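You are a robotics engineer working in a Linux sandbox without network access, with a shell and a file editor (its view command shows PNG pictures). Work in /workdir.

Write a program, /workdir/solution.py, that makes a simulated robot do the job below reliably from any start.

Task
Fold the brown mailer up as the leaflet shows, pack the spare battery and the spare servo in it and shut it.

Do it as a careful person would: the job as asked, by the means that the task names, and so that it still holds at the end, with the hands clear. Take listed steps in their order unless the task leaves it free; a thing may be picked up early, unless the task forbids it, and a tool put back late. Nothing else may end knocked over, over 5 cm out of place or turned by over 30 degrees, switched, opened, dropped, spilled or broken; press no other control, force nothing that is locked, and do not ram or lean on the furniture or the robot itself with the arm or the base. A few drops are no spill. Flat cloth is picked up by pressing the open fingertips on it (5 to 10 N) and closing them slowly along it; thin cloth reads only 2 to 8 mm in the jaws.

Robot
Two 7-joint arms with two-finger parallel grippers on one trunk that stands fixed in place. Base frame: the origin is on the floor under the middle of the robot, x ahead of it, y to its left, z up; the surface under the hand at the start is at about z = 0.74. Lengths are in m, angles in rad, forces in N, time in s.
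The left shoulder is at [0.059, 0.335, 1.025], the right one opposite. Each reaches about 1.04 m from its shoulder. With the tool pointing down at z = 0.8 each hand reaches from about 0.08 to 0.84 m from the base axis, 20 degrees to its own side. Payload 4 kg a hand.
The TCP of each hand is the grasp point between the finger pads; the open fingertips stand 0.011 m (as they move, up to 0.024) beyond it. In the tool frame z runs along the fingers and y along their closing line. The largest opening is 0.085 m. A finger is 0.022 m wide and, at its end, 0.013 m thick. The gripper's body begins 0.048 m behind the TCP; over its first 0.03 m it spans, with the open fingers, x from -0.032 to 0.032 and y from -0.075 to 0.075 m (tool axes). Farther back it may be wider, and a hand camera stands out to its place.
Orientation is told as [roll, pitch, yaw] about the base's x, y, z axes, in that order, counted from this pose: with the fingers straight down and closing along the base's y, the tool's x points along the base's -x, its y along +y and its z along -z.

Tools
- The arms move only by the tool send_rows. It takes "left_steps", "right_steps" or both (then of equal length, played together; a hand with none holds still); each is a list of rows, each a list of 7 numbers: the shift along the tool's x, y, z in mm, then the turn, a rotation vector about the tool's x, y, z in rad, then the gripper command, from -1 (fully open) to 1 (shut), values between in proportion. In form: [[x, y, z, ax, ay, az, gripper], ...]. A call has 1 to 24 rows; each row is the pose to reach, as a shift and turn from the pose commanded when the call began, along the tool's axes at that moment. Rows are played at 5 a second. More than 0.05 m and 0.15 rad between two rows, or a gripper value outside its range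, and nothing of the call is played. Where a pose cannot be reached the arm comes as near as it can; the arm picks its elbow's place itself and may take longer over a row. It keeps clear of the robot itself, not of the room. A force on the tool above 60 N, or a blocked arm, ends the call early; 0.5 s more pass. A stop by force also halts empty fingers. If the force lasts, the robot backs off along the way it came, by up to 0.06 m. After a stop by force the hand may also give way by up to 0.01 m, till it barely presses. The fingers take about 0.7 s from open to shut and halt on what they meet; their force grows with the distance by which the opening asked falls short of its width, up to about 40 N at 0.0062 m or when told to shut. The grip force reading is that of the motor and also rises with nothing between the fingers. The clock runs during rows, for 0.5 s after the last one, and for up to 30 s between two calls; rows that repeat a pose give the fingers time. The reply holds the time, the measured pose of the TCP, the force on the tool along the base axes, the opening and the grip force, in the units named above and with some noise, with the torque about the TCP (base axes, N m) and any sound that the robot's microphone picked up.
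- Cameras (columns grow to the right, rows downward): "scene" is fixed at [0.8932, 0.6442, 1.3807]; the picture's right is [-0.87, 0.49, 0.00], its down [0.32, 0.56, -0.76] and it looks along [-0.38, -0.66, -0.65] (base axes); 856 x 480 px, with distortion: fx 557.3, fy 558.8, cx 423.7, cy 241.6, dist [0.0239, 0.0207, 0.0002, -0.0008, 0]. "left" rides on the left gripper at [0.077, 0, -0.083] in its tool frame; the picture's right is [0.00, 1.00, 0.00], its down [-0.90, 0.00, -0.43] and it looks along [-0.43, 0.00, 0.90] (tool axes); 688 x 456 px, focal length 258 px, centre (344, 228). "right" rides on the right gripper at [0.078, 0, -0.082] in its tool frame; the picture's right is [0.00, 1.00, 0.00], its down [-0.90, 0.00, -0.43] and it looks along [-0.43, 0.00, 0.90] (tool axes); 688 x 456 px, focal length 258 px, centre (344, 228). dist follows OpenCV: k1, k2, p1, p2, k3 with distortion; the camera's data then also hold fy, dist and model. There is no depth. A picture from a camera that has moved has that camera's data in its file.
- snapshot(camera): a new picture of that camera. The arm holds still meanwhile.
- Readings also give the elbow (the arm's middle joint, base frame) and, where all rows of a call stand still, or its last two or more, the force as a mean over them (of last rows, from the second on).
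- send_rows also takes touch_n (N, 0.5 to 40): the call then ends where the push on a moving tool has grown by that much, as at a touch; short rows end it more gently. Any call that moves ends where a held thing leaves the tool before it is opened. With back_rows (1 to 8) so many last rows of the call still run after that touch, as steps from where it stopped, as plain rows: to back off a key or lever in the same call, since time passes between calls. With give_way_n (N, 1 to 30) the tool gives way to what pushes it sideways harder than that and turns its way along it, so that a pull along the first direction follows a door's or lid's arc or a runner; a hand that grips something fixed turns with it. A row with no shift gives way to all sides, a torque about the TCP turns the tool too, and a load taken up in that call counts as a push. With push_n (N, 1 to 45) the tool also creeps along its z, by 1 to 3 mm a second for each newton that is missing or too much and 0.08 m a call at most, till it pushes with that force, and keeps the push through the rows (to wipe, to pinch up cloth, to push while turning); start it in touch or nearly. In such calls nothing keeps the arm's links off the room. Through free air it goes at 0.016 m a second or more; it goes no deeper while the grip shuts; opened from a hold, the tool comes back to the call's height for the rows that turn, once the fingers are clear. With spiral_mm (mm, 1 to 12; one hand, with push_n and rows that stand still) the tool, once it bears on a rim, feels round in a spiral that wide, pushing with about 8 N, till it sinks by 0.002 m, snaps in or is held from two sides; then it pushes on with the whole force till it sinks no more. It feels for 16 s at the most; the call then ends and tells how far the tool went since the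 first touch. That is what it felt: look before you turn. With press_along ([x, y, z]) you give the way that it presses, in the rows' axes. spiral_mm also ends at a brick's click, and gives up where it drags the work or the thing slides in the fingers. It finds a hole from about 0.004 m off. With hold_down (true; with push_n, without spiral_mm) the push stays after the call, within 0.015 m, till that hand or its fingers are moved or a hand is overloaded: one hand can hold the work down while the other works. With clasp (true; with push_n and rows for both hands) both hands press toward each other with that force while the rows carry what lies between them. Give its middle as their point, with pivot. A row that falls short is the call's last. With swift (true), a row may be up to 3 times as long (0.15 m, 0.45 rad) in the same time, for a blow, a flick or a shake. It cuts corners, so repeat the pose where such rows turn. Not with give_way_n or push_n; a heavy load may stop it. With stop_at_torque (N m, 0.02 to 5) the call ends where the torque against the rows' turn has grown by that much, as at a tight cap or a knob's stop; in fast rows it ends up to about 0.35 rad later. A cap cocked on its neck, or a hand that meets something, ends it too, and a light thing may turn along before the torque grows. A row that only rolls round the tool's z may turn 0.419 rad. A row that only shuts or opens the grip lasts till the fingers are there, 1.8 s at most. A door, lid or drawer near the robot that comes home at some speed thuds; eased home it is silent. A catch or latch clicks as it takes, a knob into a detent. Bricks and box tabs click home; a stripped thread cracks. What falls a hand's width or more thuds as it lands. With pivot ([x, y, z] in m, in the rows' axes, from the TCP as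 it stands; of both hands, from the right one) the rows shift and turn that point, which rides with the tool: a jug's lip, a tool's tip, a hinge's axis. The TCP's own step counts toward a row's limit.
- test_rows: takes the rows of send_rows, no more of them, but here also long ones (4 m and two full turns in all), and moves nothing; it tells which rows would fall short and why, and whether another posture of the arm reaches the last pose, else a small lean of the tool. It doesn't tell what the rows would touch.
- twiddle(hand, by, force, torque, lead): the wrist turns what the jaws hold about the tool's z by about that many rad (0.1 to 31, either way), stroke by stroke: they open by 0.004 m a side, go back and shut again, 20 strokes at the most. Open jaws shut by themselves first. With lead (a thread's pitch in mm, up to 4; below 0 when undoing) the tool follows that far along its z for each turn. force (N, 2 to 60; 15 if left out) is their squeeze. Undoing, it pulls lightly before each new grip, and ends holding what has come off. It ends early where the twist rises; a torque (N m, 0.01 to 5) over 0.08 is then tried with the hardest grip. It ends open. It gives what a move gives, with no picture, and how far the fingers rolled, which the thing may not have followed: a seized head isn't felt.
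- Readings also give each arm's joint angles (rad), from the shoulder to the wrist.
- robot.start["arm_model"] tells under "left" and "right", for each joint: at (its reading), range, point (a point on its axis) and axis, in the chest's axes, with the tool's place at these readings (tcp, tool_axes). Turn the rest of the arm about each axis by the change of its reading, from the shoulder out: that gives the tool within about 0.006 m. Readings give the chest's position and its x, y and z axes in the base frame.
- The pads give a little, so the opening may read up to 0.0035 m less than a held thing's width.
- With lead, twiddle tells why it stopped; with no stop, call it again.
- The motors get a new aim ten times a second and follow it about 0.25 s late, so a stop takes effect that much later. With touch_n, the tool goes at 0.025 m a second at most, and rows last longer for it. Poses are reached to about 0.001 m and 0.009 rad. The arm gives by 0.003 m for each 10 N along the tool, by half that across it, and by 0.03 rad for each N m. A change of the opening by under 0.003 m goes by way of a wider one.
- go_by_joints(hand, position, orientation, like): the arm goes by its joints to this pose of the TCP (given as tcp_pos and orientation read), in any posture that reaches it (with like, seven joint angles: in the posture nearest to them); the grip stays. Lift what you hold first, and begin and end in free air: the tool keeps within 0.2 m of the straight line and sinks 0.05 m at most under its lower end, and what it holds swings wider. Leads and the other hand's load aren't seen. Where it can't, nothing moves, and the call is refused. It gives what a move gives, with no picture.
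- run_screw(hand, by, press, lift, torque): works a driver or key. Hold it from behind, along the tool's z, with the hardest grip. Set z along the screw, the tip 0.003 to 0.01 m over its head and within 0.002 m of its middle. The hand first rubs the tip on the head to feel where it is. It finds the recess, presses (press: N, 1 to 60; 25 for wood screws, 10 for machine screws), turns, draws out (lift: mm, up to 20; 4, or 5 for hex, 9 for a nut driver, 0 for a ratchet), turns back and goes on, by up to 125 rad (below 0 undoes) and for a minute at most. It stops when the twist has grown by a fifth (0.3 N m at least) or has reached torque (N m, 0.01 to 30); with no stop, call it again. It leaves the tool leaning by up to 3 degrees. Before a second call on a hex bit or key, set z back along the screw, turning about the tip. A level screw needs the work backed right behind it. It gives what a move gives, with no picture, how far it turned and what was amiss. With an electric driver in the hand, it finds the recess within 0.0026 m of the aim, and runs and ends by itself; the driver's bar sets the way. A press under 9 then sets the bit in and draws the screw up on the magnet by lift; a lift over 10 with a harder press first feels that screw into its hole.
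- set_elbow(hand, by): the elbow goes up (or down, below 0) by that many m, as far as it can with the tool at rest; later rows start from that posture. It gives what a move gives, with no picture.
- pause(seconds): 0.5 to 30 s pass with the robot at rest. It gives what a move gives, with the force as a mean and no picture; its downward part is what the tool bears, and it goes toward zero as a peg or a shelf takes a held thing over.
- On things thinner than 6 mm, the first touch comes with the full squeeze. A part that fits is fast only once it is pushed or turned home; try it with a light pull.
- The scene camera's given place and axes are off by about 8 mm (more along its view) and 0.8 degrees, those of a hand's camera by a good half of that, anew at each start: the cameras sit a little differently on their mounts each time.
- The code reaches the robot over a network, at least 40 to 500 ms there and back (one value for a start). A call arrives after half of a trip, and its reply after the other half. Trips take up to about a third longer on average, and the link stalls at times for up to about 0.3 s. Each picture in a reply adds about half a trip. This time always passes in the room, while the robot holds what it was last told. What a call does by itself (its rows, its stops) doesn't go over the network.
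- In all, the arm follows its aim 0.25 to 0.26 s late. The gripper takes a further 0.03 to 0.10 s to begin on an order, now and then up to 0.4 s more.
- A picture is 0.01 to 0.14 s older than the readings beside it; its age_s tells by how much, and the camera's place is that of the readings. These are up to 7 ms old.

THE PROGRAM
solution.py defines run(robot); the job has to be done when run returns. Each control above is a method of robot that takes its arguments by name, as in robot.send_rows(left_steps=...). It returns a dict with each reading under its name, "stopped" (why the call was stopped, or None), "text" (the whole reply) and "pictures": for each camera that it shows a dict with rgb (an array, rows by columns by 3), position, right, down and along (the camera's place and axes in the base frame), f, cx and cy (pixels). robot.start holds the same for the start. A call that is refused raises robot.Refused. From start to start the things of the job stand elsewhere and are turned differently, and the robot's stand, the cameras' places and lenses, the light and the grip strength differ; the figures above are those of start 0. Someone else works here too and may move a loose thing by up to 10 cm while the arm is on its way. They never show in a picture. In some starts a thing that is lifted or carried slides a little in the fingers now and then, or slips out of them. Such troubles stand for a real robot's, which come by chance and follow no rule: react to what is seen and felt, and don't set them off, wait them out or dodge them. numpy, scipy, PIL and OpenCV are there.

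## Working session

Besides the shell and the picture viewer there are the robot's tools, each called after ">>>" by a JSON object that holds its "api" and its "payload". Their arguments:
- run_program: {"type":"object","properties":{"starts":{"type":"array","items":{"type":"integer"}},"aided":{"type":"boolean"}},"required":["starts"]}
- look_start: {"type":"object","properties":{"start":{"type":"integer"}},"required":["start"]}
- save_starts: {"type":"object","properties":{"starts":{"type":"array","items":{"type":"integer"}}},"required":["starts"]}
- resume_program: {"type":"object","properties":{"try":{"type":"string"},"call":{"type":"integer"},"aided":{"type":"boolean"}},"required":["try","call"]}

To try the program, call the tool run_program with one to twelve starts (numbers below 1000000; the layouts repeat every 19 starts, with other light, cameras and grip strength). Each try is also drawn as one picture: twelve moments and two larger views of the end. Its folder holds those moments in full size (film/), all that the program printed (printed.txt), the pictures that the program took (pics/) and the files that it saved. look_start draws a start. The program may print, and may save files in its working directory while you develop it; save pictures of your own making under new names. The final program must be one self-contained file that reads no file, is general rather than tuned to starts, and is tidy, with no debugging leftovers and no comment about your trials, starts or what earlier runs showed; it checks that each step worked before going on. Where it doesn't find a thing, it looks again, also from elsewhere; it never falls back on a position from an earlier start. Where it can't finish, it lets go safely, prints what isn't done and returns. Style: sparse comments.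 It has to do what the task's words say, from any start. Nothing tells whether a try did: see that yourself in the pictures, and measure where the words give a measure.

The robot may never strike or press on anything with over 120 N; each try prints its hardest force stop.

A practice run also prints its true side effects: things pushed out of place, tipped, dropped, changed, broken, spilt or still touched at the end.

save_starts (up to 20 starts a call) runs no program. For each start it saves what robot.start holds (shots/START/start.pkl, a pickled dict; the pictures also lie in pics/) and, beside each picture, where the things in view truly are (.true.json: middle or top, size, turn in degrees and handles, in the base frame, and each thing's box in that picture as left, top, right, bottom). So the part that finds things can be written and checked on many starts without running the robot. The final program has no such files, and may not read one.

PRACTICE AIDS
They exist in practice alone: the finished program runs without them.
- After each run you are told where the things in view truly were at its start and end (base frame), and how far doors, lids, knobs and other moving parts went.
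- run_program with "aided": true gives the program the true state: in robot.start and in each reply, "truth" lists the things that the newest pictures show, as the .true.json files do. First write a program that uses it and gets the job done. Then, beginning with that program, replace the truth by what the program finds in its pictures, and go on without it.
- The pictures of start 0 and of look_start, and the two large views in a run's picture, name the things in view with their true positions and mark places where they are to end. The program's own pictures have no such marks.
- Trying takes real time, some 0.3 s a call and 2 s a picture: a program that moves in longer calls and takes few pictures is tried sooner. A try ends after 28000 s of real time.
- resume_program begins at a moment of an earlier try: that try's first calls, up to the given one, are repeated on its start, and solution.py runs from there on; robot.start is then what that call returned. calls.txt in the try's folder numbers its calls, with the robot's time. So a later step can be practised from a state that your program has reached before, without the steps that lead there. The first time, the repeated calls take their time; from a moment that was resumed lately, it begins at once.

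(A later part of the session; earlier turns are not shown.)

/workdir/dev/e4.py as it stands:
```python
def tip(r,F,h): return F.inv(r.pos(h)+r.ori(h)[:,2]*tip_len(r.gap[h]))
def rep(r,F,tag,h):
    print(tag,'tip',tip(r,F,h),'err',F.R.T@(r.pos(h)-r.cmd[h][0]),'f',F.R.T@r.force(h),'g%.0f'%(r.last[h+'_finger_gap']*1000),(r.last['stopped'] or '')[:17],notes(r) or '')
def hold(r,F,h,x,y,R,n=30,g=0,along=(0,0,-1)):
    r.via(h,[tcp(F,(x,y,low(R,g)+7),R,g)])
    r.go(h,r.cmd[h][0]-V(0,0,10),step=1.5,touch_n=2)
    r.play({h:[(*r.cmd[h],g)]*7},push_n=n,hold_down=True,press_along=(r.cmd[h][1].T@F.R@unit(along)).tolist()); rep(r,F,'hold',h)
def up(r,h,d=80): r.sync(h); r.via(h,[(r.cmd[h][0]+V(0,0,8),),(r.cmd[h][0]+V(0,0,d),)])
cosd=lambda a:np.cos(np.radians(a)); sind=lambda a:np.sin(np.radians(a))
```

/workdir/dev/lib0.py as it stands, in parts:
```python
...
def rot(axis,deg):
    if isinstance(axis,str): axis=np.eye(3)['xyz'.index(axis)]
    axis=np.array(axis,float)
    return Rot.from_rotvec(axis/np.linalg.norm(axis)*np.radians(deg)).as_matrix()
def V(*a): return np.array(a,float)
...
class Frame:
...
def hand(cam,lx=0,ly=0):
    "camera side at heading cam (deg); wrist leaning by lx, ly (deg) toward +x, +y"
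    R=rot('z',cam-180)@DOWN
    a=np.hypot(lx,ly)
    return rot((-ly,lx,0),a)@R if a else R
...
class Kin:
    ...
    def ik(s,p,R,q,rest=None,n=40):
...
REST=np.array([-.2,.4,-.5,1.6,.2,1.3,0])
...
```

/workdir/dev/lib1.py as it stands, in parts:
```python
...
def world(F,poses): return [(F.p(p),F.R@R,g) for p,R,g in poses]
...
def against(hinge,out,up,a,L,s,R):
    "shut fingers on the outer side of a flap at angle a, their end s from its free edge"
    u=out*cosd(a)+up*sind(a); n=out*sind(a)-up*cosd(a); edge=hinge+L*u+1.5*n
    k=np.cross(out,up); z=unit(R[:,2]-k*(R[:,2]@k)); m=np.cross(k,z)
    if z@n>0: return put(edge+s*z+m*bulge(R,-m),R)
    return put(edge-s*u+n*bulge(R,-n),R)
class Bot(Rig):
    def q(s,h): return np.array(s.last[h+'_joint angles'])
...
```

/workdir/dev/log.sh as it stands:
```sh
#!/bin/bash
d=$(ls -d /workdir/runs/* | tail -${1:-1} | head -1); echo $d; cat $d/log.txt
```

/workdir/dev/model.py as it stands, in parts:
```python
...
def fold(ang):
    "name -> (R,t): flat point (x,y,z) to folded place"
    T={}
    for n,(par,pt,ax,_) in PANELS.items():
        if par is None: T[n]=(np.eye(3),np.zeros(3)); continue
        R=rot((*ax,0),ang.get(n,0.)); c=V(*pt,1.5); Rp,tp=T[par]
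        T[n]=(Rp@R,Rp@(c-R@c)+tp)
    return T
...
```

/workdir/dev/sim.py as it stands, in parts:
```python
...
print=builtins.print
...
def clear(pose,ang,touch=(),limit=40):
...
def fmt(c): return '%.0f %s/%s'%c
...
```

>>> {"api": "run_program", "payload": {"starts": [16,7], "aided": true}}

```text
start 16: the program ran to its end; ended at 160 s after 67 calls; force stops 0; side effects: none; picture: runs/027_start16/film.png
truly, at the start (base frame, m): brown mailer middle [0.46, 0.121, 0.741], turned -97.0 degrees; spare battery middle [0.61, -0.096, 0.748], turned -108.0 degrees; brown mailer inside top [0.464, 0.121, 0.743], turned -97.0 degrees; spare servo middle [0.468, -0.167, 0.749], turned -28.0 degrees; brown mailer right inner wall middle [0.438, -0.041, 0.741], turned to -0.0 degrees (shut 90.0, open 0.0); brown mailer left wall top middle [0.477, 0.255, 0.741], turned to -0.0 degrees (shut 90.0, open 0.0); brown mailer left outer wall middle [0.473, 0.226, 0.741], turned to -0.0 degrees (shut 90.0, open 0.0); brown mailer left inner wall middle [0.481, 0.284, 0.741], turned to -0.0 degrees (shut 90.0, open 0.0); brown mailer left back ear middle [0.543, 0.206, 0.741], turned to 0.0 degrees (shut 90.0, open 0.0); brown mailer right wall top middle [0.442, -0.012, 0.741], turned to -0.0 degrees (shut 90.0, open 0.0); brown mailer left front ear middle [0.401, 0.225, 0.741], turned to -0.0 degrees (shut 90.0, open 0.0); brown mailer right back ear middle [0.518, 0.018, 0.741], turned to 0.0 degrees (shut 90.0, open 0.0); brown mailer right outer wall middle [0.446, 0.017, 0.741], turned to -0.0 degrees (shut 90.0, open 0.0); brown mailer right lid wing middle [0.592, 0.017, 0.741], turned to 0.0 degrees (shut 90.0, open 0.0); brown mailer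 left lid wing middle [0.614, 0.188, 0.741], turned to 0.0 degrees (shut 90.0, open 0.0); brown mailer back wall middle [0.532, 0.112, 0.741], turned to -0.0 degrees (shut 90.0, open 0.0)
truly, at the end (base frame, m): brown mailer middle [0.43, 0.14, 0.741], turned -90.0 degrees; spare battery middle [0.61, -0.096, 0.748], turned -108.0 degrees; brown mailer inside top [0.434, 0.14, 0.743], turned -90.0 degrees; spare servo middle [0.468, -0.167, 0.749], turned -28.0 degrees; brown mailer left inner wall middle [0.431, 0.303, 0.742], turned to -0.0 degrees (shut 90.0, open 0.0); brown mailer right inner wall middle [0.429, -0.024, 0.742], turned to -0.0 degrees (shut 90.0, open 0.0); brown mailer left lid wing middle [0.502, 0.225, 0.834], turned to 0.2 degrees (shut 90.0, open 0.0); brown mailer right lid wing middle [0.501, 0.053, 0.834], turned to 0.6 degrees (shut 90.0, open 0.0); brown mailer left wall top middle [0.431, 0.274, 0.742], turned to 0.0 degrees (shut 90.0, open 0.0); brown mailer right wall top middle [0.429, 0.005, 0.742], turned to 0.0 degrees (shut 90.0, open 0.0); brown mailer left back ear middle [0.488, 0.234, 0.764], turned to 0.2 degrees (shut 90.0, open 0.0); brown mailer right back ear middle [0.487, 0.044, 0.764], turned to 0.4 degrees (shut 90.0, open 0.0); brown mailer left outer wall middle [0.43, 0.245, 0.742], turned to 0.6 degrees (shut 90.0, open 0.0); brown mailer right outer wall middle [0.429, 0.035, 0.742], turned to 0.1 degrees (shut 90.0, open 0.0); brown mailer left front ear middle [0.377, 0.234, 0.766], turned to -16.3 degrees (shut 90.0, open 0.0); brown mailer right front ear middle [0.376, 0.046, 0.766], turned to -16.3 degrees (shut 90.0, open 0.0)
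truly, parts that move: brown mailer right inner wall turns from 90 (shut) to 0 (open) degrees: -0 at the start, -0 to 0.5 on the way, -0 at the end; brown mailer left wall top turns from 90 (shut) to 0 (open) degrees: -0 at the start, -0 to -0 on the way, 0 at the end; brown mailer left outer wall turns from 90 (shut) to 0 (open) degrees: -0 at the start, -0 to 0.6 on the way, 0.6 at the end; brown mailer left inner wall turns from 90 (shut) to 0 (open) degrees: -0 at the start, -0 to -0 on the way, -0 at the end; brown mailer left back ear turns from 90 (shut) to 0 (open) degrees: 0 at the start, 0 to 0.2 on the way, 0.2 at the end; brown mailer right wall top turns from 90 (shut) to 0 (open) degrees: -0 at the start, -0.4 to -0 on the way, 0 at the end; brown mailer left front ear turns from 90 (shut) to 0 (open) degrees: -0 at the start, -34.7 to -0 on the way, -16.3 at the end; brown mailer right back ear turns from 90 (shut) to 0 (open) degrees: 0 at the start, 0 to 0.4 on the way, 0.4 at the end

start 7: the program ran to its end; ended at 151 s after 66 calls; force stops 0; side effects: none; picture: runs/027_start7/film.png
truly, at the start (base frame, m): brown mailer middle [0.376, 0.136, 0.741], turned -69.0 degrees; spare battery middle [0.322, -0.161, 0.748], turned -138.0 degrees; brown mailer inside top [0.379, 0.137, 0.743], turned -69.0 degrees; spare servo middle [0.356, -0.077, 0.749], turned 158.0 degrees; brown mailer left lid wing middle [0.481, 0.267, 0.741], turned to 0.0 degrees (shut 90.0, open 0.0); brown mailer tuck flap middle [0.574, 0.21, 0.741], turned to -0.0 degrees (shut 90.0, open 0.0); brown mailer lid middle [0.511, 0.187, 0.741], turned to -0.0 degrees (shut 90.0, open 0.0); brown mailer left back ear middle [0.409, 0.25,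 0.741], turned to 0.0 degrees (shut 90.0, open 0.0); brown mailer back wall middle [0.444, 0.161, 0.741], turned to -0.0 degrees (shut 90.0, open 0.0); brown mailer right lid wing middle [0.541, 0.106, 0.741], turned to 0.0 degrees (shut 90.0, open 0.0); brown mailer right inner wall middle [0.433, -0.018, 0.741], turned to -0.0 degrees (shut 90.0, open 0.0); brown mailer right wall top middle [0.423, 0.009, 0.741], turned to -0.0 degrees (shut 90.0, open 0.0); brown mailer left outer wall middle [0.339, 0.234, 0.741], turned to -0.0 degrees (shut 90.0, open 0.0); brown mailer left wall top middle [0.328, 0.262, 0.741], turned to -0.0 degrees (shut 90.0, open 0.0); brown mailer right back ear middle [0.476, 0.072, 0.741], turned to 0.0 degrees (shut 90.0, open 0.0); brown mailer right outer wall middle [0.413, 0.037, 0.741], turned to -0.0 degrees (shut 90.0, open 0.0)
truly, at the end (base frame, m): brown mailer middle [0.429, 0.171, 0.741], turned -90.0 degrees; spare battery middle [0.322, -0.161, 0.748], turned -138.0 degrees; brown mailer inside top [0.433, 0.171, 0.743], turned -90.0 degrees; spare servo middle [0.356, -0.077, 0.749], turned 158.0 degrees; brown mailer right inner wall middle [0.429, 0.007, 0.742], turned to 0.0 degrees (shut 90.0, open 0.0); brown mailer left inner wall middle [0.429, 0.335, 0.742], turned to 0.0 degrees (shut 90.0, open 0.0); brown mailer left lid wing middle [0.489, 0.257, 0.838], turned to 0.1 degrees (shut 90.0, open 0.0); brown mailer right lid wing middle [0.489, 0.085, 0.838], turned to 0.6 degrees (shut 90.0, open 0.0); brown mailer right wall top middle [0.429, 0.036, 0.742], turned to 0.0 degrees (shut 90.0, open 0.0); brown mailer left wall top middle [0.429, 0.306, 0.742], turned to 0.0 degrees (shut 90.0, open 0.0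); brown mailer right back ear middle [0.481, 0.076, 0.766], turned to 0.2 degrees (shut 90.0, open 0.0); brown mailer left outer wall middle [0.429, 0.276, 0.742], turned to 0.4 degrees (shut 90.0, open 0.0); brown mailer right outer wall middle [0.429, 0.066, 0.742], turned to 0.4 degrees (shut 90.0, open 0.0); brown mailer left front ear middle [0.374, 0.264, 0.766], turned to -21.9 degrees (shut 90.0, open 0.0); brown mailer right front ear middle [0.375, 0.078, 0.766], turned to -21.9 degrees (shut 90.0, open 0.0); brown mailer lid middle [0.489, 0.171, 0.838], turned to 10.5 degrees (shut 90.0, open 0.0)
truly, parts that move: brown mailer left lid wing turns from 90 (shut) to 0 (open) degrees: 0 at the start, 0 to 0.1 on the way, 0.1 at the end; brown mailer tuck flap turns from 90 (shut) to 0 (open) degrees: -0 at the start, -0 to 52.7 on the way, 24.6 at the end; brown mailer lid turns from 90 (shut) to 0 (open) degrees: -0 at the start, -0 to 23.6 on the way, 10.5 at the end; brown mailer left back ear turns from 90 (shut) to 0 (open) degrees: 0 at the start, 0 to 0.2 on the way, 0.2 at the end; brown mailer back wall turns from 90 (shut) to 0 (open) degrees: -0 at the start, -0.1 to 132.6 on the way, 77.6 at the end; brown mailer right lid wing turns from 90 (shut) to 0 (open) degrees: 0 at the start, 0 to 0.6 on the way, 0.6 at the end; brown mailer right inner wall turns from 90 (shut) to 0 (open) degrees: -0 at the start, -0 to 0.4 on the way, 0 at the end; brown mailer right wall top turns from 90 (shut) to 0 (open) degrees: -0 at the start, -0.4 to -0 on the way, 0 at the end
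```

```bash
cd /workdir; for k in 2 1; do dev/log.sh $k | grep -v reach; done
```

```text
/workdir/runs/027_start16
herd tip [-127.6   66.8   -0.1] err [-1.4 -1.2 -0.4] f [-3.6 -1.1  1. ] g0  
herd tip [129.   69.   -0.1] err [ 2.9  1.1 -0.4] f [3.6 0.1 1. ] g0  
  t=11 [0.415, 0.159, 0.742] -90.0 0 
hold tip [-27.8  29.2   8.1] err [0. 0. 0.] f [-3.8 -6.1 35. ] g0  
bias tip [-27.8  29.1   7.8] err [0. 0. 0.] f [ 2.3  4.7 33.8] g0  
push tip [ -27.5 -110.2    0. ] err [ 0.3 -9.4  3.5] f [  6.  -12.7   8.7] g0  
lifted tip [-27.8 -94.5  38.2] err [  0.  -12.    3.5] f [  5.  -15.9  10.3] g0  
  t=32 [0.415, 0.159, 0.741] -90.0 0 FW=20
push tip [  36.  -107.7    8.6] err [ 0.  -0.9  1.5] f [-0.3 -1.2  1.2] g0  
fold tip [ 36.6 -21.   28.2] err [ 0.6 -5.7  6.2] f [  5.  -11.2   9.9] g0  
  t=38 [0.415, 0.159, 0.741] -90.0 0 FW=146 LFE=-24 RFE=-24
dwell 10
  t=53 [0.415, 0.16, 0.741] -90.0 0 FW=88 LFE=-16 RFE=-16
  t=55 [0.413, 0.16, 0.742] -90.0 0 FW=88 LFE=-16 RFE=-16
hold tip [ 22.1 156.6   8.2] err [0. 0. 0.] f [ 8.2 -8.1 31.2] g0  
bias tip [ 22.1 156.6   8.4] err [0. 0. 0.] f [-2.1 -2.5 28.3] g0  
push tip [-14.5 246.4   0.1] err [0.5 7.9 3.6] f [-0.2 13.6  0.9] g0  
lifted tip [-14.6 228.9  36.6] err [0.4 6.7 6. ] f [0.2 9.4 6.3] g0  
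  t=89 [0.412, 0.158, 0.742] -88.0 0 FW=88 RLW=1 TF=22
hold tip [167.7  -1.    4.3] err [0. 0. 0.] f [ 4.2 -4.  25.5] g0  
start tip [  1.8 246.6   2.7] err [1.8 2.4 1.1] f [-0.7  2.   4.5] g0  
fold tip [ -0.9 -93.4  88. ] err [-0.9  0.5  1.1] f [-0.4 -0.3  1.6] g0  
  t=114 [0.405, 0.154, 0.741] -88.0 0 BW=111 FW=88 LFE=-16 L=45 RFE=-16 RLW=1 TF=32
  t=114 [0.405, 0.154, 0.741] -88.0 0 BW=111 FW=88 LFE=-16 L=45 RFE=-16 RLW=1 TF=31
  t=132 [0.405, 0.154, 0.742] -88.0 0 BW=64 FW=88 L=25 RFE=-16 RLW=1 TF=24
  t=133 [0.405, 0.154, 0.742] -88.0 0 BW=64 FW=88 L=25 RFE=-16 RLW=1 TF=24
  t=146 [0.405, 0.152, 0.742] -88.0 0 LFE=-16 RFE=-16 RLW=1
herd tip [-199.6   25.4    1. ] err [-1.4  1.5  0.7] f [-3.7 -0.9  0.4] g0  
herd tip [200.6  21.4   1. ] err [ 2.3 -2.5  0.7] f [4.7 1.1 1.3] g0  
  t=159 [0.43, 0.14, 0.741] -90.0 0 FW=88 LFE=-16 LOW=1 L=24 RFE=-16 RLW=1
/workdir/runs/027_start7
herd tip [-127.9   68.7    0.1] err [-1.8  0.7 -0.2] f [-4.9  0.3 -0.5] g0  
herd tip [128.5  68.5  -0.2] err [ 2.4  0.5 -0.5] f [ 3.8 -0.1  1.4] g0  
  t=11 [0.375, 0.19, 0.742] -90.0 0 
hold tip [-27.4  27.7   8.1] err [0. 0. 0.] f [-3.2 -4.  33.6] g0  
bias tip [-27.7  27.5   7.8] err [0. 0. 0.] f [ 1.8  5.8 34.2] g0  
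push tip [ -28.3 -110.5   -0.1] err [-0.4 -9.7  3.4] f [  4.7 -13.    9.6] g0  
lifted tip [-28.5 -95.2  37.9] err [ -0.6 -12.6   3.2] f [  3.8 -15.5  10.2] g0  
  t=31 [0.375, 0.191, 0.741] -90.0 0 FW=19
push tip [  36.5 -108.1    4.9] err [ 0.4 -0.9 -1.4] f [ 0.9 -1.5 -0.2] g0  
fold tip [ 36.6 -22.4  27.2] err [ 0.5 -7.   5.2] f [  5.4 -11.5  11.8] g0  
  t=37 [0.375, 0.191, 0.741] -90.0 0 FW=146 LFE=-24 RFE=-24
dwell 10
  t=52 [0.375, 0.191, 0.741] -90.0 0 FW=90 LFE=-22 RFE=-22
  t=54 [0.375, 0.191, 0.742] -90.0 0 FW=90 LFE=-22 RFE=-22
hold tip [ 25.3 157.1   8.6] err [0. 0. 0.] f [ 7.1 -7.3 30. ] g0  
bias tip [ 25.3 157.1   8.6] err [0. 0. 0.] f [ 0.8 -2.3 29.7] g0  
push tip [-19.1 245.6   0.6] err [-4.   7.   4.1] f [-0.9 12.   0.1] g0  
lifted tip [-18.8 227.6  37.6] err [-3.7  5.2  7. ] f [-1.6  9.   6.6] g0  
  t=86 [0.373, 0.189, 0.742] -88.0 0 FW=89 RLW=1 TF=23
hold tip [167.6  -0.1   4.3] err [0. 0. 0.] f [ 4.5 -2.3 24.6] g0  
start tip [ -2.4 242.6   3. ] err [-2.4 -1.4  0.8] f [0.2 0.3 0.8] g0  
fold tip [ -0.3 -95.6  86.6] err [-0.4 -1.6 -0.2] f [-1.1 -0.1  1.2] g0  
  t=109 [0.369, 0.186, 0.741] -88.0 0 BW=132 FW=89 LFE=-22 L=20 RFE=-22 RLW=1 TF=27
  t=109 [0.369, 0.186, 0.741] -88.0 0 BW=133 FW=89 LFE=-22 L=20 RFE=-22 RLW=1 TF=27
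  t=126 [0.369, 0.186, 0.742] -88.0 0 BW=78 FW=89 L=11 RFE=-22 RLW=1 TF=25
  t=128 [0.369, 0.186, 0.742] -88.0 0 BW=78 FW=89 L=11 RFE=-22 RLW=1 TF=25
  t=140 [0.369, 0.184, 0.741] -89.0 0 LFE=-22 RFE=-22 RLW=1
herd tip [-201.2   22.6    0.6] err [-3.1 -1.4  0.3] f [-3.5  0.2  0.8] g0  
herd tip [199.   24.4   0.6] err [1.  0.4 0.3] f [2.3 1.2 1.2] g0  
  t=151 [0.429, 0.171, 0.741] -90.0 0 LFE=-22 L=10 RFE=-22 RLW=1
```

```bash
cd /workdir; ls runs/027_start16/film runs/027_start16/pics | tr '\n' ' '; python - <<'E'
import cv2,numpy as np,glob
f=sorted(glob.glob('runs/027_start16/film/*.png'))
ims=[cv2.imread(x) for x in f[8:11]]+[cv2.imread(sorted(glob.glob('runs/027_start16/pics/*scene.png'))[-1])]
ims=[cv2.resize(i,(856,480)) for i in ims]
cv2.imwrite('tmp/a.png',np.vstack([np.hstack(ims[:2]),np.hstack(ims[2:])]))
E
```

```text
runs/027_start16/film: 00_0s.png 01_17s.png 02_30s.png 03_50s.png 04_62s.png 05_76s.png 06_88s.png 07_104s.png 08_127s.png 09_141s.png 10_157s.png 11_160s.png  runs/027_start16/pics: 000_left.json 000_left.png 000_right.json 000_right.png 000_scene.json 000_scene.png 005_left.json 005_left.png 006_right.json 006_right.png 019_right.json 019_right.png 023_right.json 023_right.png 027_right.json 027_right.png 030_left.json 030_left.png 031_right.json 031_right.png 049_left.json 049_left.png 050_right.json 050_right.png 062_left.json 062_left.png 065_left.json 065_left.png 067_left.json 067_left.png 069_left.json 069_left.png 070_scene.json 070_scene.png 075_left.json 075_left.png 076_right.json 076_right.png 077_scene.json 077_scene.png 083_left.json 083_left.png 084_right.json 084_right.png 085_scene.json 085_scene.png 
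```

View /workdir/tmp/a.png

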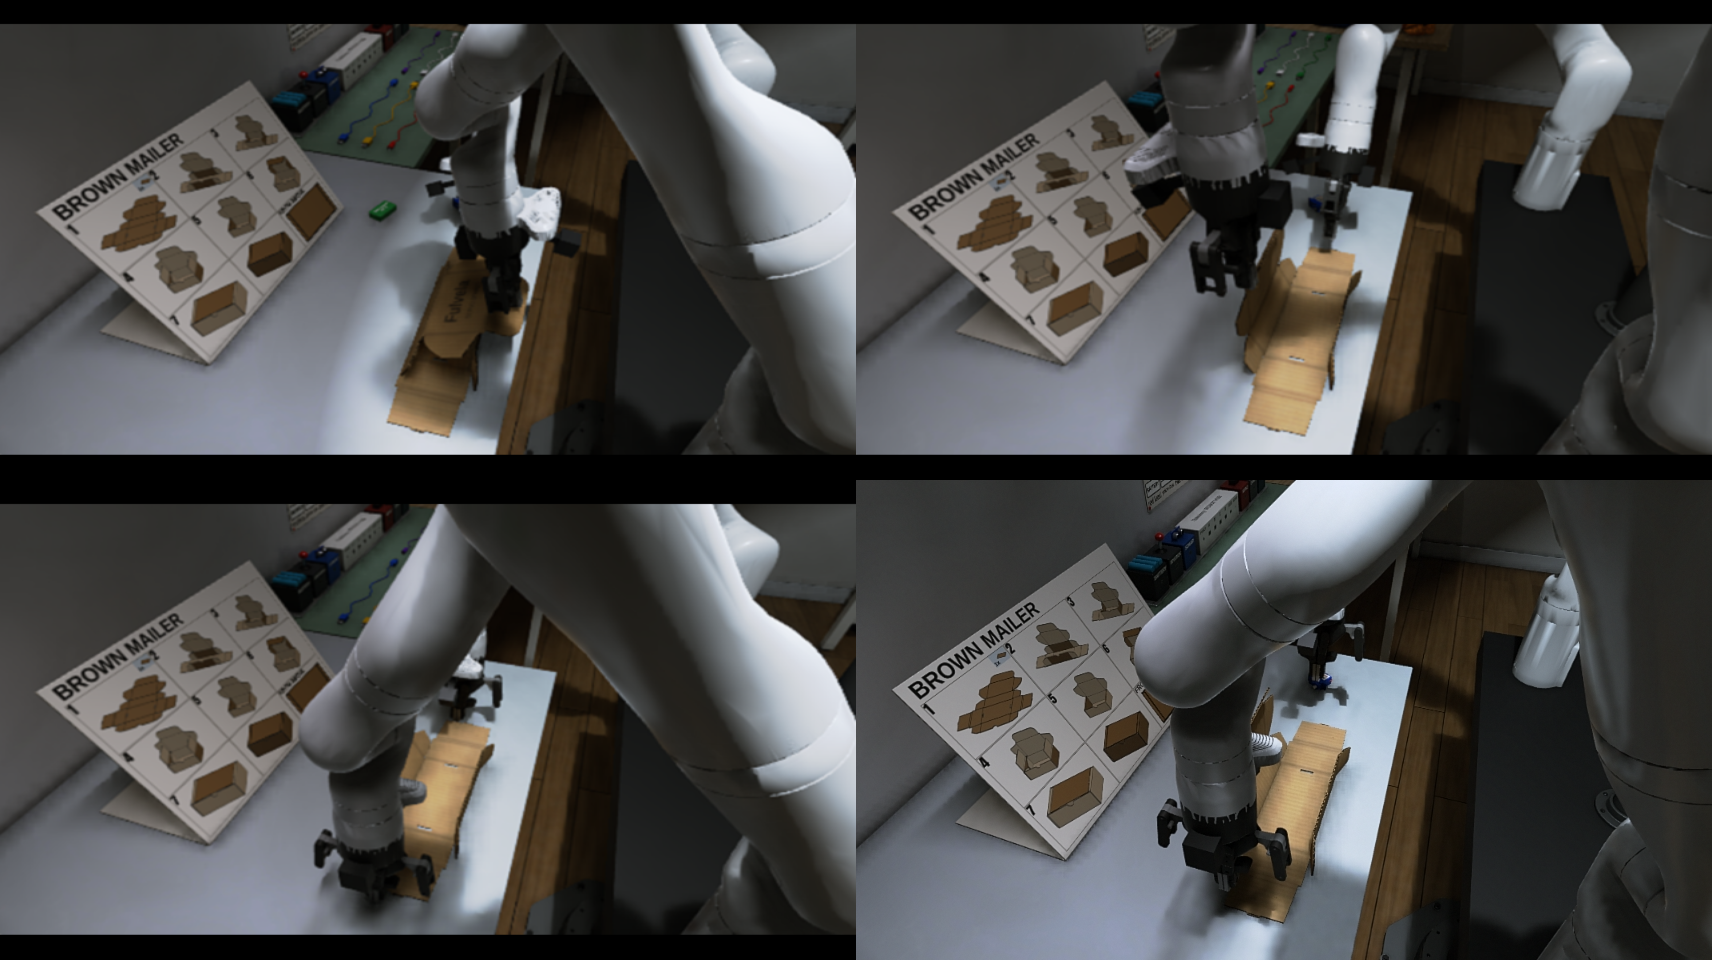

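```bash
cd /workdir
cat > dev/lib2.py <<'E'
def back_path(T,amax,x=0):
    "finger under the tuck, sliding down the lid onto the back wall as the flap comes up"
    u=lambda b:Y*cosd(b)+Z*sind(b); out=[]
    for a in [0,1.5,3,*np.arange(6,amax,4.),amax,amax]:
        lid=np.interp(a,[0,6,30,60,105],[0,6,14,16,9]); tk=T+np.interp(a,[0,5,55,65],[0,5,5,0])
        d=np.interp(a,[0,20,40,56,72,92,108,116],[175.6,165.6,165.6,146,115,90,58,42])
        R=hand(-90,0,np.interp(a,[0,10,50,110,140],[15,15,33,33,15]))
        A=V(x,46.5,1.5); B=A+53.1*u(a); C=B+89.5*u(a+lid)
        if d>142.6: P=against(C,Y,Z,a+lid+tk,47,189.6-d,R)
        elif d>53.1: P=against(B,Y,Z,a+lid,89.5,142.6-d,R)
        else: P=against(A,Y,Z,a,53.1,53.1-d,R)
        out.append((P,dict(back=a,lid=lid,tuck=tk)))
    return out
E
cat > tmp/t.py <<'E'
exec(open('dev/sim.py').read()); exec(open('dev/lib1.py').read()); exec(open('dev/lib2.py').read())
P=back_path(22,142); pp=None
F=Frame(415,160,-90); q=None
for p,a in P:
    a['front']=88
    w=world(F,[p])[0]; q,e=KIN['left'].ik(w[0],w[1],REST if q is None else q,REST)
    t=p[0]+p[1][:,2]*24
    print(a['back'],t,'%.0f'%(0 if pp is None else np.linalg.norm(t-pp)),fmt(clear(p,a,['back','lid','tuck'])),np.degrees(q).round(),'%.3f'%e); pp=t
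E
python tmp/t.py
```

```text
0 [  0.  240.2   1.3] 0 23 knuckle/tuck [  7.  75. -30.  33.  24.  90. 157.] 0.000
1.5 [  0.  238.5  10.1] 9 22 knuckle/tuck [  7.  74. -30.  34.  24.  90. 157.] 0.000
3 [  0.  236.2  18.7] 9 21 knuckle/tuck [  7.  73. -31.  35.  24.  90. 157.] 0.000
6.0 [  0.  230.5  34.8] 17 20 knuckle/tuck [  6.  71. -31.  37.  24.  91. 156.] 0.000
10.0 [  0.  224.6  48. ] 14 18 knuckle/tuck [  6.  69. -31.  39.  23.  91. 155.] 0.000
14.0 [  0.  216.6  60.4] 15 16 knuckle/tuck [  6.  69. -31.  37.  22.  94. 156.] 0.000
18.0 [  0.  207.3  72.3] 15 15 knuckle/tuck [  6.  69. -31.  36.  22.  97. 156.] 0.000
22.0 [  0.  197.   84.3] 16 14 knuckle/tuck [  6.  68. -31.  36.  21.  99. 156.] 0.000
26.0 [  0.  186.   96.5] 16 14 knuckle/tuck [  6.  67. -31.  36.  20. 102. 155.] 0.000
30.0 [  0.  176.1 107.9] 15 15 knuckle/tuck [  6.  67. -31.  35.  19. 104. 155.] 0.000
34.0 [  0.  167.8 117.1] 12 17 knuckle/tuck [  7.  67. -31.  34.  18. 107. 155.] 0.000
38.0 [  0.  158.8 125.7] 12 19 knuckle/tuck [  7.  67. -32.  34.  18. 109. 155.] 0.000
42.0 [  0.  148.7 131.1] 11 20 knuckle/tuck [  7.  67. -32.  34.  17. 110. 155.] 0.000
46.0 [  0.  138.3 133.3] 11 19 knuckle/tuck [  6.  67. -32.  35.  16. 111. 154.] 0.000
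50.0 [  0.  128.  134.7] 10 21 knuckle/tuck [  6.  67. -32.  36.  15. 112. 154.] 0.000
54.0 [  0.  118.1 135.3] 10 23 knuckle/tuck [  5.  65. -32.  40.  15. 110. 153.] 0.000
58.0 [  0.  110.9 128.7] 10 25 inknuckle/tuck [  5.  64. -33.  44.  15. 107. 152.] 0.000
62.0 [  0.  100.3 125.3] 11 23 inknuckle/tuck [  4.  63. -33.  48.  14. 105. 151.] 0.000
66.0 [  0.   90.9 120.8] 10 22 knuckle/tuck [  3.  62. -33.  52.  14. 102. 151.] 0.000
70.0 [  0.   82.2 115.8] 10 21 knuckle/tuck [  3.  61. -33.  55.  14. 100. 150.] 0.000
74.0 [  0.   74.3 111.5] 9 20 knuckle/tuck [  2.  60. -33.  58.  13.  98. 150.] 0.000
78.0 [  0.  67. 108.] 8 20 knuckle/tuck [  2.  59. -33.  60.  13.  96. 150.] 0.000
82.0 [  0.   60.1 104.1] 8 22 knuckle/lid [  2.  59. -33.  62.  13.  95. 149.] 0.000
86.0 [ 0.  53.8 99.8] 8 23 inknuckle/lid [  1.  59. -33.  64.  13.  93. 149.] 0.000
90.0 [ 0.  47.9 95.1] 8 25 inknuckle/lid [  1.  58. -33.  66.  13.  92. 149.] 0.000
94.0 [ 0.  43.1 88.6] 8 27 knuckle/lid [  1.  58. -33.  68.  13.  90. 148.] 0.000
98.0 [ 0.  39.4 80.4] 9 29 knuckle/lid [  1.  59. -33.  69.  13.  89. 148.] 0.000
102.0 [ 0.  36.6 72.1] 9 30 knuckle/lid [  1.  59. -33.  70.  14.  88. 148.] 0.000
106.0 [ 0.  34.7 63.7] 9 32 knuckle/lid [  1.  59. -33.  71.  14.  86. 148.] 0.000
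110.0 [ 0.  33.7 55.4] 8 33 knuckle/lid [  1.  60. -33.  71.  14.  85. 148.] 0.000
114.0 [ 0.  35.  46.7] 9 34 knuckle/lid [  0.  59. -33.  74.  15.  82. 147.] 0.000
118.0 [ 0.  33.5 42.2] 5 34 knuckle/lid [  0.  58. -33.  77.  16.  78. 147.] 0.000
122.0 [ 0.  30.5 41. ] 3 35 knuckle/lid [ -0.  56. -33.  81.  17.  74. 146.] 0.000
126.0 [ 0.  27.6 39.7] 3 35 knuckle/lid [ -0.  54. -33.  84.  17.  70. 145.] 0.000
130.0 [ 0.  24.7 38.1] 3 36 knuckle/lid [ -0.  52. -33.  88.  18.  67. 143.] 0.000
134.0 [ 0.  22.  36.3] 3 36 knuckle/lid [ -0.  50. -33.  91.  19.  63. 142.] 0.000
138.0 [ 0.  19.5 34.3] 3 36 knuckle/lid [ -0.  49. -34.  94.  20.  59. 140.] 0.000
142 [ 0.  17.  31.9] 3 37 knuckle/lid [ -0.  48. -34.  96.  21.  57. 139.] 0.000
142 [ 0.  17.  31.9] 0 37 knuckle/lid [ -0.  48. -34.  96.  21.  57. 139.] 0.000
```

```bash
cd /workdir; cat >> dev/lib2.py <<'E'
def sideways(s,lean,az):
    "hand leaning out to side s, its wrist swung by az toward the lid, camera on top"
    return rot('z',s*az)@hand(90+90*s,s*lean,0)
def ear_pose(s,e,w,a,lean=55,az=0,h=24,rad=28):
    hv=e*Y*cosd(w)+Z*sind(w); nv=-e*Y*sind(w)+Z*cosd(w)
    return against(V(s*75,e*46.5,1.5)+h*hv,s*X,nv,a,42,42-rad,sideways(s,lean,az))
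E
cat > tmp/t.py <<'E'
exec(open('dev/sim.py').read()); exec(open('dev/lib1.py').read()); exec(open('dev/lib2.py').read())
for e,nm,other in ((1,'ear_b_r',{'ear_f_r':-20}),(-1,'ear_f_r',{'ear_b_r':95})):
  for lean,h in ((45,22),(55,22),(62,22)):
    print(nm,lean,h)
    for a in (-20,0,30,60,90,120,140,160):
        ang=dict(front=88,back=82,lid=12,tuck=22,**other); ang[nm]=a
        print('  ',a,[fmt(clear(ear_pose(1,e,84,a,lean,-e*az,h),ang,[nm])) for az in (-10,0,12,25)])
E
python tmp/t.py
```

```text
ear_b_r 45 22
   -20 ['18 knuckle/ear_b_r', '18 body/wing_r', '15 body/wing_r', '12 body/wing_r']
   0 ['19 knuckle/ear_b_r', '18 knuckle/ear_b_r', '18 knuckle/ear_b_r', '18 knuckle/ear_b_r']
   30 ['20 pad/back', '22 body/wing_r', '21 knuckle/ear_b_r', '18 knuckle/ear_b_r']
   60 ['12 body/wing_r', '15 body/wing_r', '19 body/wing_r', '16 link/ear_f_r']
   90 ['0 body/wing_r', '2 body/wing_r', '8 body/wing_r', '12 link/ear_f_r']
   120 ['-1 body/wing_r', '-1 body/wing_r', '2 body/wing_r', '3 body/wing_r']
   140 ['-1 knuckle/wing_r', '-1 knuckle/wing_r', '1 body/wing_r', '0 body/wing_r']
   160 ['-1 body/wing_r', '-1 body/wing_r', '-1 knuckle/wing_r', '-1 body/wing_r']
ear_b_r 55 22
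   -20 ['18 knuckle/ear_b_r', '18 knuckle/ear_b_r', '18 knuckle/ear_b_r', '19 knuckle/ear_b_r']
   0 ['20 knuckle/ear_b_r', '19 knuckle/ear_b_r', '19 knuckle/ear_b_r', '19 knuckle/ear_b_r']
   30 ['21 pad/back', '23 pad/back', '22 knuckle/ear_b_r', '19 knuckle/ear_b_r']
   60 ['21 pad/back', '21 pad/back', '21 pad/back', '10 link/ear_f_r']
   90 ['8 body/wing_r', '11 body/wing_r', '14 link/ear_f_r', '5 link/ear_f_r']
   120 ['-0 body/wing_r', '0 body/wing_r', '6 body/wing_r', '1 link/ear_f_r']
   140 ['-1 knuckle/wing_r', '2 knuckle/wing_r', '3 body/wing_r', '1 link/ear_f_r']
   160 ['-1 knuckle/wing_r', '-1 body/wing_r', '-1 body/wing_r', '-1 body/wing_r']
ear_b_r 62 22
   -20 ['19 knuckle/ear_b_r', '19 knuckle/ear_b_r', '19 knuckle/ear_b_r', '19 knuckle/ear_b_r']
   0 ['21 knuckle/ear_b_r', '19 knuckle/ear_b_r', '19 knuckle/ear_b_r', '19 knuckle/ear_b_r']
   30 ['22 pad/back', '24 pad/back', '23 knuckle/ear_b_r', '20 knuckle/ear_b_r']
   60 ['21 pad/back', '21 pad/back', '22 pad/back', '8 link/ear_f_r']
   90 ['16 body/wing_r', '18 back/back', '12 link/ear_f_r', '1 link/ear_f_r']
   120 ['4 body/wing_r', '8 body/wing_r', '2 link/ear_f_r', '0 link/ear_f_r']
   140 ['1 body/wing_r', '3 body/wing_r', '2 link/ear_f_r', '0 link/ear_f_r']
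   160 ['-1 body/wing_r', '-1 body/wing_r', '-1 link/ear_f_r', '0 link/front']
ear_f_r 45 22
   -20 ['18 knuckle/ear_f_r', '17 knuckle/ear_f_r', '17 knuckle/ear_f_r', '16 knuckle/ear_f_r']
   0 ['19 knuckle/ear_f_r', '18 knuckle/ear_f_r', '18 knuckle/ear_f_r', '17 knuckle/ear_f_r']
   30 ['21 pad/front', '22 pad/front', '22 knuckle/ear_f_r', '12 link/wing_r']
   60 ['18 pad/front', '18 pad/front', '7 link/wing_r', '-1 link/wing_r']
   90 ['14 back/front', '8 link/wing_r', '-0 link/wing_r', '-1 link/wing_r']
   120 ['7 link/wing_r', '2 link/wing_r', '-1 link/wing_r', '-1 link/wing_r']
   140 ['3 link/wing_r', '-1 link/wing_r', '-1 link/wing_r', '-1 link/lid']
   160 ['1 knuckle/front', '0 link/wing_r', '-1 link/wing_r', '-1 link/wing_r']
ear_f_r 55 22
   -20 ['18 knuckle/ear_f_r', '17 knuckle/ear_f_r', '17 knuckle/ear_f_r', '16 knuckle/ear_f_r']
   0 ['20 knuckle/ear_f_r', '18 knuckle/ear_f_r', '18 knuckle/ear_f_r', '17 knuckle/ear_f_r']
   30 ['22 pad/front', '23 pad/front', '22 knuckle/ear_f_r', '17 link/wing_r']
   60 ['18 pad/front', '19 pad/front', '17 link/wing_r', '2 link/wing_r']
   90 ['14 back/front', '15 back/front', '6 link/wing_r', '0 link/wing_r']
   120 ['12 back/front', '6 link/wing_r', '-0 link/wing_r', '-1 link/wing_r']
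   140 ['7 knuckle/front', '-1 link/wing_r', '-1 link/wing_r', '-1 link/wing_r']
   160 ['1 knuckle/front', '3 link/wing_r', '-1 link/wing_r', '-1 link/wing_r']
ear_f_r 62 22
   -20 ['19 knuckle/ear_f_r', '18 knuckle/ear_f_r', '18 knuckle/ear_f_r', '17 knuckle/ear_f_r']
   0 ['21 knuckle/ear_f_r', '19 knuckle/ear_f_r', '18 knuckle/ear_f_r', '18 knuckle/ear_f_r']
   30 ['22 pad/front', '24 pad/front', '23 knuckle/ear_f_r', '20 knuckle/ear_f_r']
   60 ['19 pad/front', '19 pad/front', '20 pad/front', '10 link/wing_r']
   90 ['14 back/front', '15 back/front', '13 link/wing_r', '3 link/wing_r']
   120 ['11 back/front', '13 back/front', '1 link/wing_r', '-0 link/wing_r']
   140 ['8 back/front', '6 link/wing_r', '0 link/wing_r', '-1 link/wing_r']
   160 ['2 back/front', '5 link/wing_r', '-1 link/wing_r', '-1 knuckle/ear_b_r']
```

```bash
cd /workdir; cat > tmp/t.py <<'E'
exec(open('dev/sim.py').read()); exec(open('dev/lib1.py').read()); exec(open('dev/lib2.py').read())
import itertools,sys
e=int(sys.argv[1]); nm,other=('ear_b_r',{'ear_f_r':-20}) if e>0 else ('ear_f_r',{'ear_b_r':95})
def pose(a,R,h,rad=28,w=84):
    hv=e*Y*cosd(w)+Z*sind(w); nv=-e*Y*sind(w)+Z*cosd(w)
    return against(V(75,e*46.5,1.5)+h*hv,X,nv,a,42,42-rad,R)
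for a in ((0,45,90,125,158) if e>0 else (-20,30,90,125,158)):
    ang=dict(front=88,back=82,lid=12,tuck=22,**other); ang[nm]=a; out=[]
    for cam,lx,ly in itertools.product((0,90,135,180,225,270),(0,15,30,45),(-45,-30,-15,0)):
        R=hand(cam,lx,ly); c=clear(pose(a,R,26),ang,[nm],25); out.append((-round(c[0]),cam,lx,ly,c[1][:4]+'/'+c[2]))
    out.sort(); print(a,' '.join('%d:(%d,%d,%d)'%(-o[0],*o[1:4]) for o in out[:22]))
E
python tmp/t.py 1 > tmp/o1 & python tmp/t.py -1 > tmp/o2; wait; cat tmp/o1; echo; cat tmp/o2
```

```text
0 21:(135,45,-45) 21:(135,45,-30) 21:(180,45,-15) 20:(0,45,-15) 20:(0,45,0) 20:(180,45,0) 17:(135,30,-45) 17:(225,45,0) 15:(0,30,-30) 15:(135,30,-30) 15:(180,30,-30) 13:(135,45,-15) 12:(90,15,-45) 12:(270,15,-45) 11:(135,15,-45) 10:(90,0,-45) 10:(90,30,-45) 10:(180,45,-30) 10:(270,30,-45) 9:(0,30,-15) 9:(0,45,-30) 9:(180,30,-15)
45 22:(0,45,-15) 22:(135,45,-15) 22:(180,45,-15) 21:(90,0,-30) 21:(270,0,-30) 19:(0,45,0) 19:(90,30,-30) 19:(180,45,0) 19:(270,30,-30) 18:(90,15,-30) 18:(270,15,-30) 17:(90,15,-45) 17:(270,15,-45) 15:(135,45,0) 14:(90,30,-45) 13:(135,30,-15) 13:(135,45,-30) 13:(270,30,-45) 9:(90,0,-45) 9:(90,45,-15) 9:(270,0,-45) 9:(270,45,-15)
90 21:(90,15,-30) 21:(90,30,-30) 21:(270,15,-30) 21:(270,30,-30) 20:(270,0,-30) 19:(135,45,-15) 15:(90,15,-15) 15:(90,30,-15) 15:(270,15,-15) 15:(270,30,-15) 11:(90,0,-30) 11:(90,45,-15) 11:(135,30,-15) 11:(270,45,-15) 10:(135,45,0) 9:(90,0,-15) 9:(90,30,-45) 9:(135,30,-30) 9:(270,0,-15) 9:(270,30,-45) 8:(135,45,-30) 7:(90,15,-45)
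125 21:(270,0,-30) 19:(90,15,-30) 19:(270,15,-30) 18:(90,30,-30) 18:(270,30,-30) 16:(90,30,-15) 16:(270,30,-15) 15:(90,15,-15) 15:(270,15,-15) 12:(270,0,-15) 11:(90,45,-15) 11:(270,45,-15) 10:(135,45,-15) 7:(135,30,-30) 6:(90,0,-45) 6:(270,0,-45) 5:(135,45,-30) 3:(90,45,-30) 3:(270,45,-30) 2:(90,15,-45) 2:(135,30,-15) 2:(225,15,-30)
158 13:(270,0,-30) 11:(270,15,-30) 9:(90,30,-30) 9:(270,30,-30) 8:(90,30,-15) 8:(90,45,-15) 8:(270,30,-15) 8:(270,45,-15) 7:(90,15,-30) 5:(90,15,-45) 5:(90,15,-15) 5:(90,30,-45) 5:(270,0,-15) 5:(270,15,-45) 5:(270,15,-15) 5:(270,30,-45) 4:(90,0,-45) 4:(270,0,-45) 2:(90,0,-30) 2:(90,45,-30) 2:(135,45,-15) 2:(270,45,-30)

-20 26:(135,0,0) 25:(135,45,-45) 24:(135,45,-30) 23:(135,30,-45) 23:(135,30,-30) 23:(225,15,-30) 22:(0,30,-15) 22:(90,30,0) 22:(135,15,-30) 22:(135,30,-15) 22:(180,30,-15) 22:(225,30,-15) 22:(270,30,0) 21:(0,15,-30) 21:(0,30,-30) 21:(90,15,-45) 21:(90,30,-30) 21:(90,30,-15) 21:(135,15,-45) 21:(135,15,-15) 21:(135,15,0) 21:(135,30,0)
30 22:(0,45,0) 22:(90,30,0) 22:(180,45,0) 22:(270,30,0) 21:(0,30,0) 21:(0,45,-15) 21:(90,30,-15) 21:(135,45,-15) 21:(180,30,0) 21:(180,45,-15) 21:(270,30,-15) 20:(0,15,0) 20:(0,30,-15) 20:(90,30,-30) 20:(135,45,-30) 20:(135,45,0) 20:(180,15,0) 20:(180,30,-15) 20:(225,30,0) 20:(225,45,0) 20:(270,30,-30) 19:(0,15,-15)
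90 16:(225,15,-15) 15:(135,45,0) 15:(225,30,-30) 15:(225,30,-15) 15:(270,15,0) 14:(90,30,-15) 14:(90,30,0) 14:(90,45,0) 14:(270,30,-15) 14:(270,30,0) 14:(270,45,0) 13:(90,15,-15) 13:(135,30,-15) 13:(135,45,-15) 13:(225,0,-15) 13:(270,0,0) 13:(270,15,-15) 12:(0,15,-15) 12:(0,30,-15) 12:(0,45,-15) 12:(135,30,-30) 12:(180,15,-15)
125 17:(270,0,-15) 15:(90,45,0) 15:(270,30,0) 15:(270,45,0) 14:(270,15,0) 11:(90,15,-15) 11:(90,45,-15) 11:(270,15,-15) 11:(270,45,-15) 10:(90,30,-15) 10:(135,45,0) 10:(225,45,-15) 10:(270,30,-15) 9:(0,45,-15) 9:(180,45,-15) 9:(225,30,-15) 8:(0,15,-15) 8:(0,30,-15) 8:(180,15,-15) 8:(180,30,-15) 8:(225,15,-15) 7:(135,30,-15)
158 11:(270,0,-15) 9:(270,0,0) 9:(270,15,0) 8:(0,0,-15) 8:(180,0,-15) 8:(270,30,0) 8:(270,45,0) 7:(90,45,0) 7:(225,0,-15) 6:(135,45,0) 6:(225,30,0) 5:(225,45,0) 2:(0,30,-15) 2:(90,0,-30) 2:(90,30,-15) 2:(90,30,0) 2:(90,45,-15) 2:(180,30,-15) 2:(270,0,-30) 2:(270,30,-15) 2:(270,45,-15) 1:(0,45,-15)
```

```bash
cd /workdir; python - <<'E'
s=open('dev/lib2.py').read()
s=s[:s.index("def sideways")]+'''def mirrored(s,cam,lx,ly): return hand(cam if s>0 else 180-cam,s*lx,ly)
def ear_pose(s,e,w,a,h=25,rad=28):
    hv=e*Y*cosd(w)+Z*sind(w); nv=-e*Y*sind(w)+Z*cosd(w)
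    if e>0: R=mirrored(s,*[np.interp(a,[0,30,75,120,160],v) for v in ([200,215,268,270,270],[45,42,28,12,3],[-5,-10,-24,-30,-30])])
    else: R=mirrored(s,270,np.interp(a,[60,160],[20,3]),np.interp(a,[0,120],[-5,-12]))
    return against(V(s*75,e*46.5,1.5)+h*hv,s*X,nv,a,42,42-rad,R)
'''
open('dev/lib2.py','w').write(s)
E
cat > tmp/t.py <<'E'
exec(open('dev/sim.py').read()); exec(open('dev/lib1.py').read()); exec(open('dev/lib2.py').read())
F=Frame(430,150,-90)
for e,nm,other in ((1,'ear_b_r',{'ear_f_r':-20}),(-1,'ear_f_r',{'ear_b_r':95})):
    print(nm); q={'left':REST,'right':REST}
    for a in (-40,-20,0,15,30,45,60,75,90,120,140,160):
        o=[]
        for lid in (4,12,18):
            ang=dict(front=88,back=82,lid=lid,tuck=22,**other); ang[nm]=a
            o.append(fmt(clear(ear_pose(1,e,84,a),ang,[nm])))
        for h,s in (('left',-1),('right',1)):
            w=world(F,[ear_pose(s,e,84,a)])[0]; q[h],er=KIN[h].ik(w[0],w[1],q[h],REST); o.append(str(np.degrees(q[h])[[3,5,6]].round())+('!' if er>.002 else ''))
        p=ear_pose(1,e,84,a); print('  ',a,p[0]+24*p[1][:,2],*o)
E
python tmp/t.py
```

```text
ear_b_r
   -40 [95.7 94.6 21.6] 19 body/wing_r 20 cam/wing_r 20 knuckle/ear_b_r [102.  40. 158.] [102.   8.  90.]
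   -20 [103.4  82.3  22.9] 20 knuckle/ear_b_r 20 knuckle/ear_b_r 20 knuckle/ear_b_r [104.  43. 164.] [105.   6.  99.]
   0 [106.5  68.1  24.4] 21 knuckle/ear_b_r 21 knuckle/ear_b_r 21 knuckle/ear_b_r [107.  42. 167.] [108.   4.  99.]
   15 [106.4  57.3  25.5] 12 body/wing_r 15 body/wing_r 17 body/wing_r [ 112.   38. -180.] [112.  -2.  96.]
   30 [106.3  47.4  26.5] 5 link/wing_r 5 body/wing_r 7 body/wing_r [ 117.   35. -165.] [116.  -8.  93.]
   45 [103.9  38.4  27.5] -1 link/wing_r -1 link/wing_r -1 link/wing_r [ 124.   27. -131.] [120. -15. 112.]
   60 [100.9  31.8  28.2] 9 link/wing_r -1 link/wing_r -1 link/wing_r [132.  27. -89.] [123. -20. 147.]
   75 [95.5 25.7 28.8] 21 pad/back 21 pad/back 17 body/wing_r [139.  31. -48.] [ 124.  -29. -177.]
   90 [87.1 21.3 29.3] 20 pad/back 20 pad/back 20 pad/back [143.  32. -35.] [ 121.  -36. -160.]
   120 [71.3 19.1 29.5] 21 pad/back 21 pad/back 21 pad/back [145.  35. -10.]! [ 113.  -54. -141.]
   140 [61.3 22.1 29.2] 18 pad/back 18 pad/back 18 pad/back [144.  44.  29.] [ 107.  -60. -133.]
   160 [52.8 28.4 28.5] 11 pad/back 11 pad/back 11 pad/back [141.  45.  34.] [ 100.  -66. -126.]
ear_f_r
   -40 [ 92.6 -88.9  22.2] 20 knuckle/ear_f_r 20 knuckle/ear_f_r 20 knuckle/ear_f_r [141.   4. 161.] [120.  16.  63.]
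   -20 [100.4 -76.6  23.5] 20 knuckle/ear_f_r 20 knuckle/ear_f_r 20 knuckle/ear_f_r [ 139.    6. -178.] [119.  14.  72.]
   0 [103.4 -62.4  25. ] 18 knuckle/ear_f_r 18 knuckle/ear_f_r 18 knuckle/ear_f_r [ 136.    9. -167.] [118.  14.  82.]
   15 [105.6 -55.1  25.7] 19 back/front 19 back/front 19 back/front [ 136.    9. -163.] [118.  13.  82.]
   30 [106.3 -47.3  26.6] 20 back/front 20 back/front 20 back/front [ 135.    8. -162.] [117.  13.  80.]
   45 [104.6 -39.2  27.4] 18 back/front 18 back/front 18 back/front [ 135.    8. -162.] [117.  14.  78.]
   60 [101.  -31.9  28.2] 16 back/front 16 back/front 16 back/front [ 134.    7. -165.] [116.  15.  75.]
   75 [ 95.2 -25.7  28.8] 15 back/front 15 back/front 15 back/front [ 134.    5. -174.] [113.  21.  76.]
   90 [ 87.7 -21.3  29.3] 15 pad/front 15 pad/front 15 pad/front [135.   4. 175.] [110.  26.  76.]
   120 [ 74.7 -17.1  29.7] 13 knuckle/ear_f_r 13 knuckle/ear_f_r 13 knuckle/ear_f_r [135.   2. 158.] [104.  37.  76.]
   140 [ 23.8 -21.9  29.2] 8 knuckle/front 8 knuckle/front 8 knuckle/front [132.   6. 118.] [93. 47. 79.]
   160 [ 16.4 -27.6  28.6] 3 pad/front 3 pad/front 3 pad/front [131.  22.  81.] [88. 53. 80.]
```

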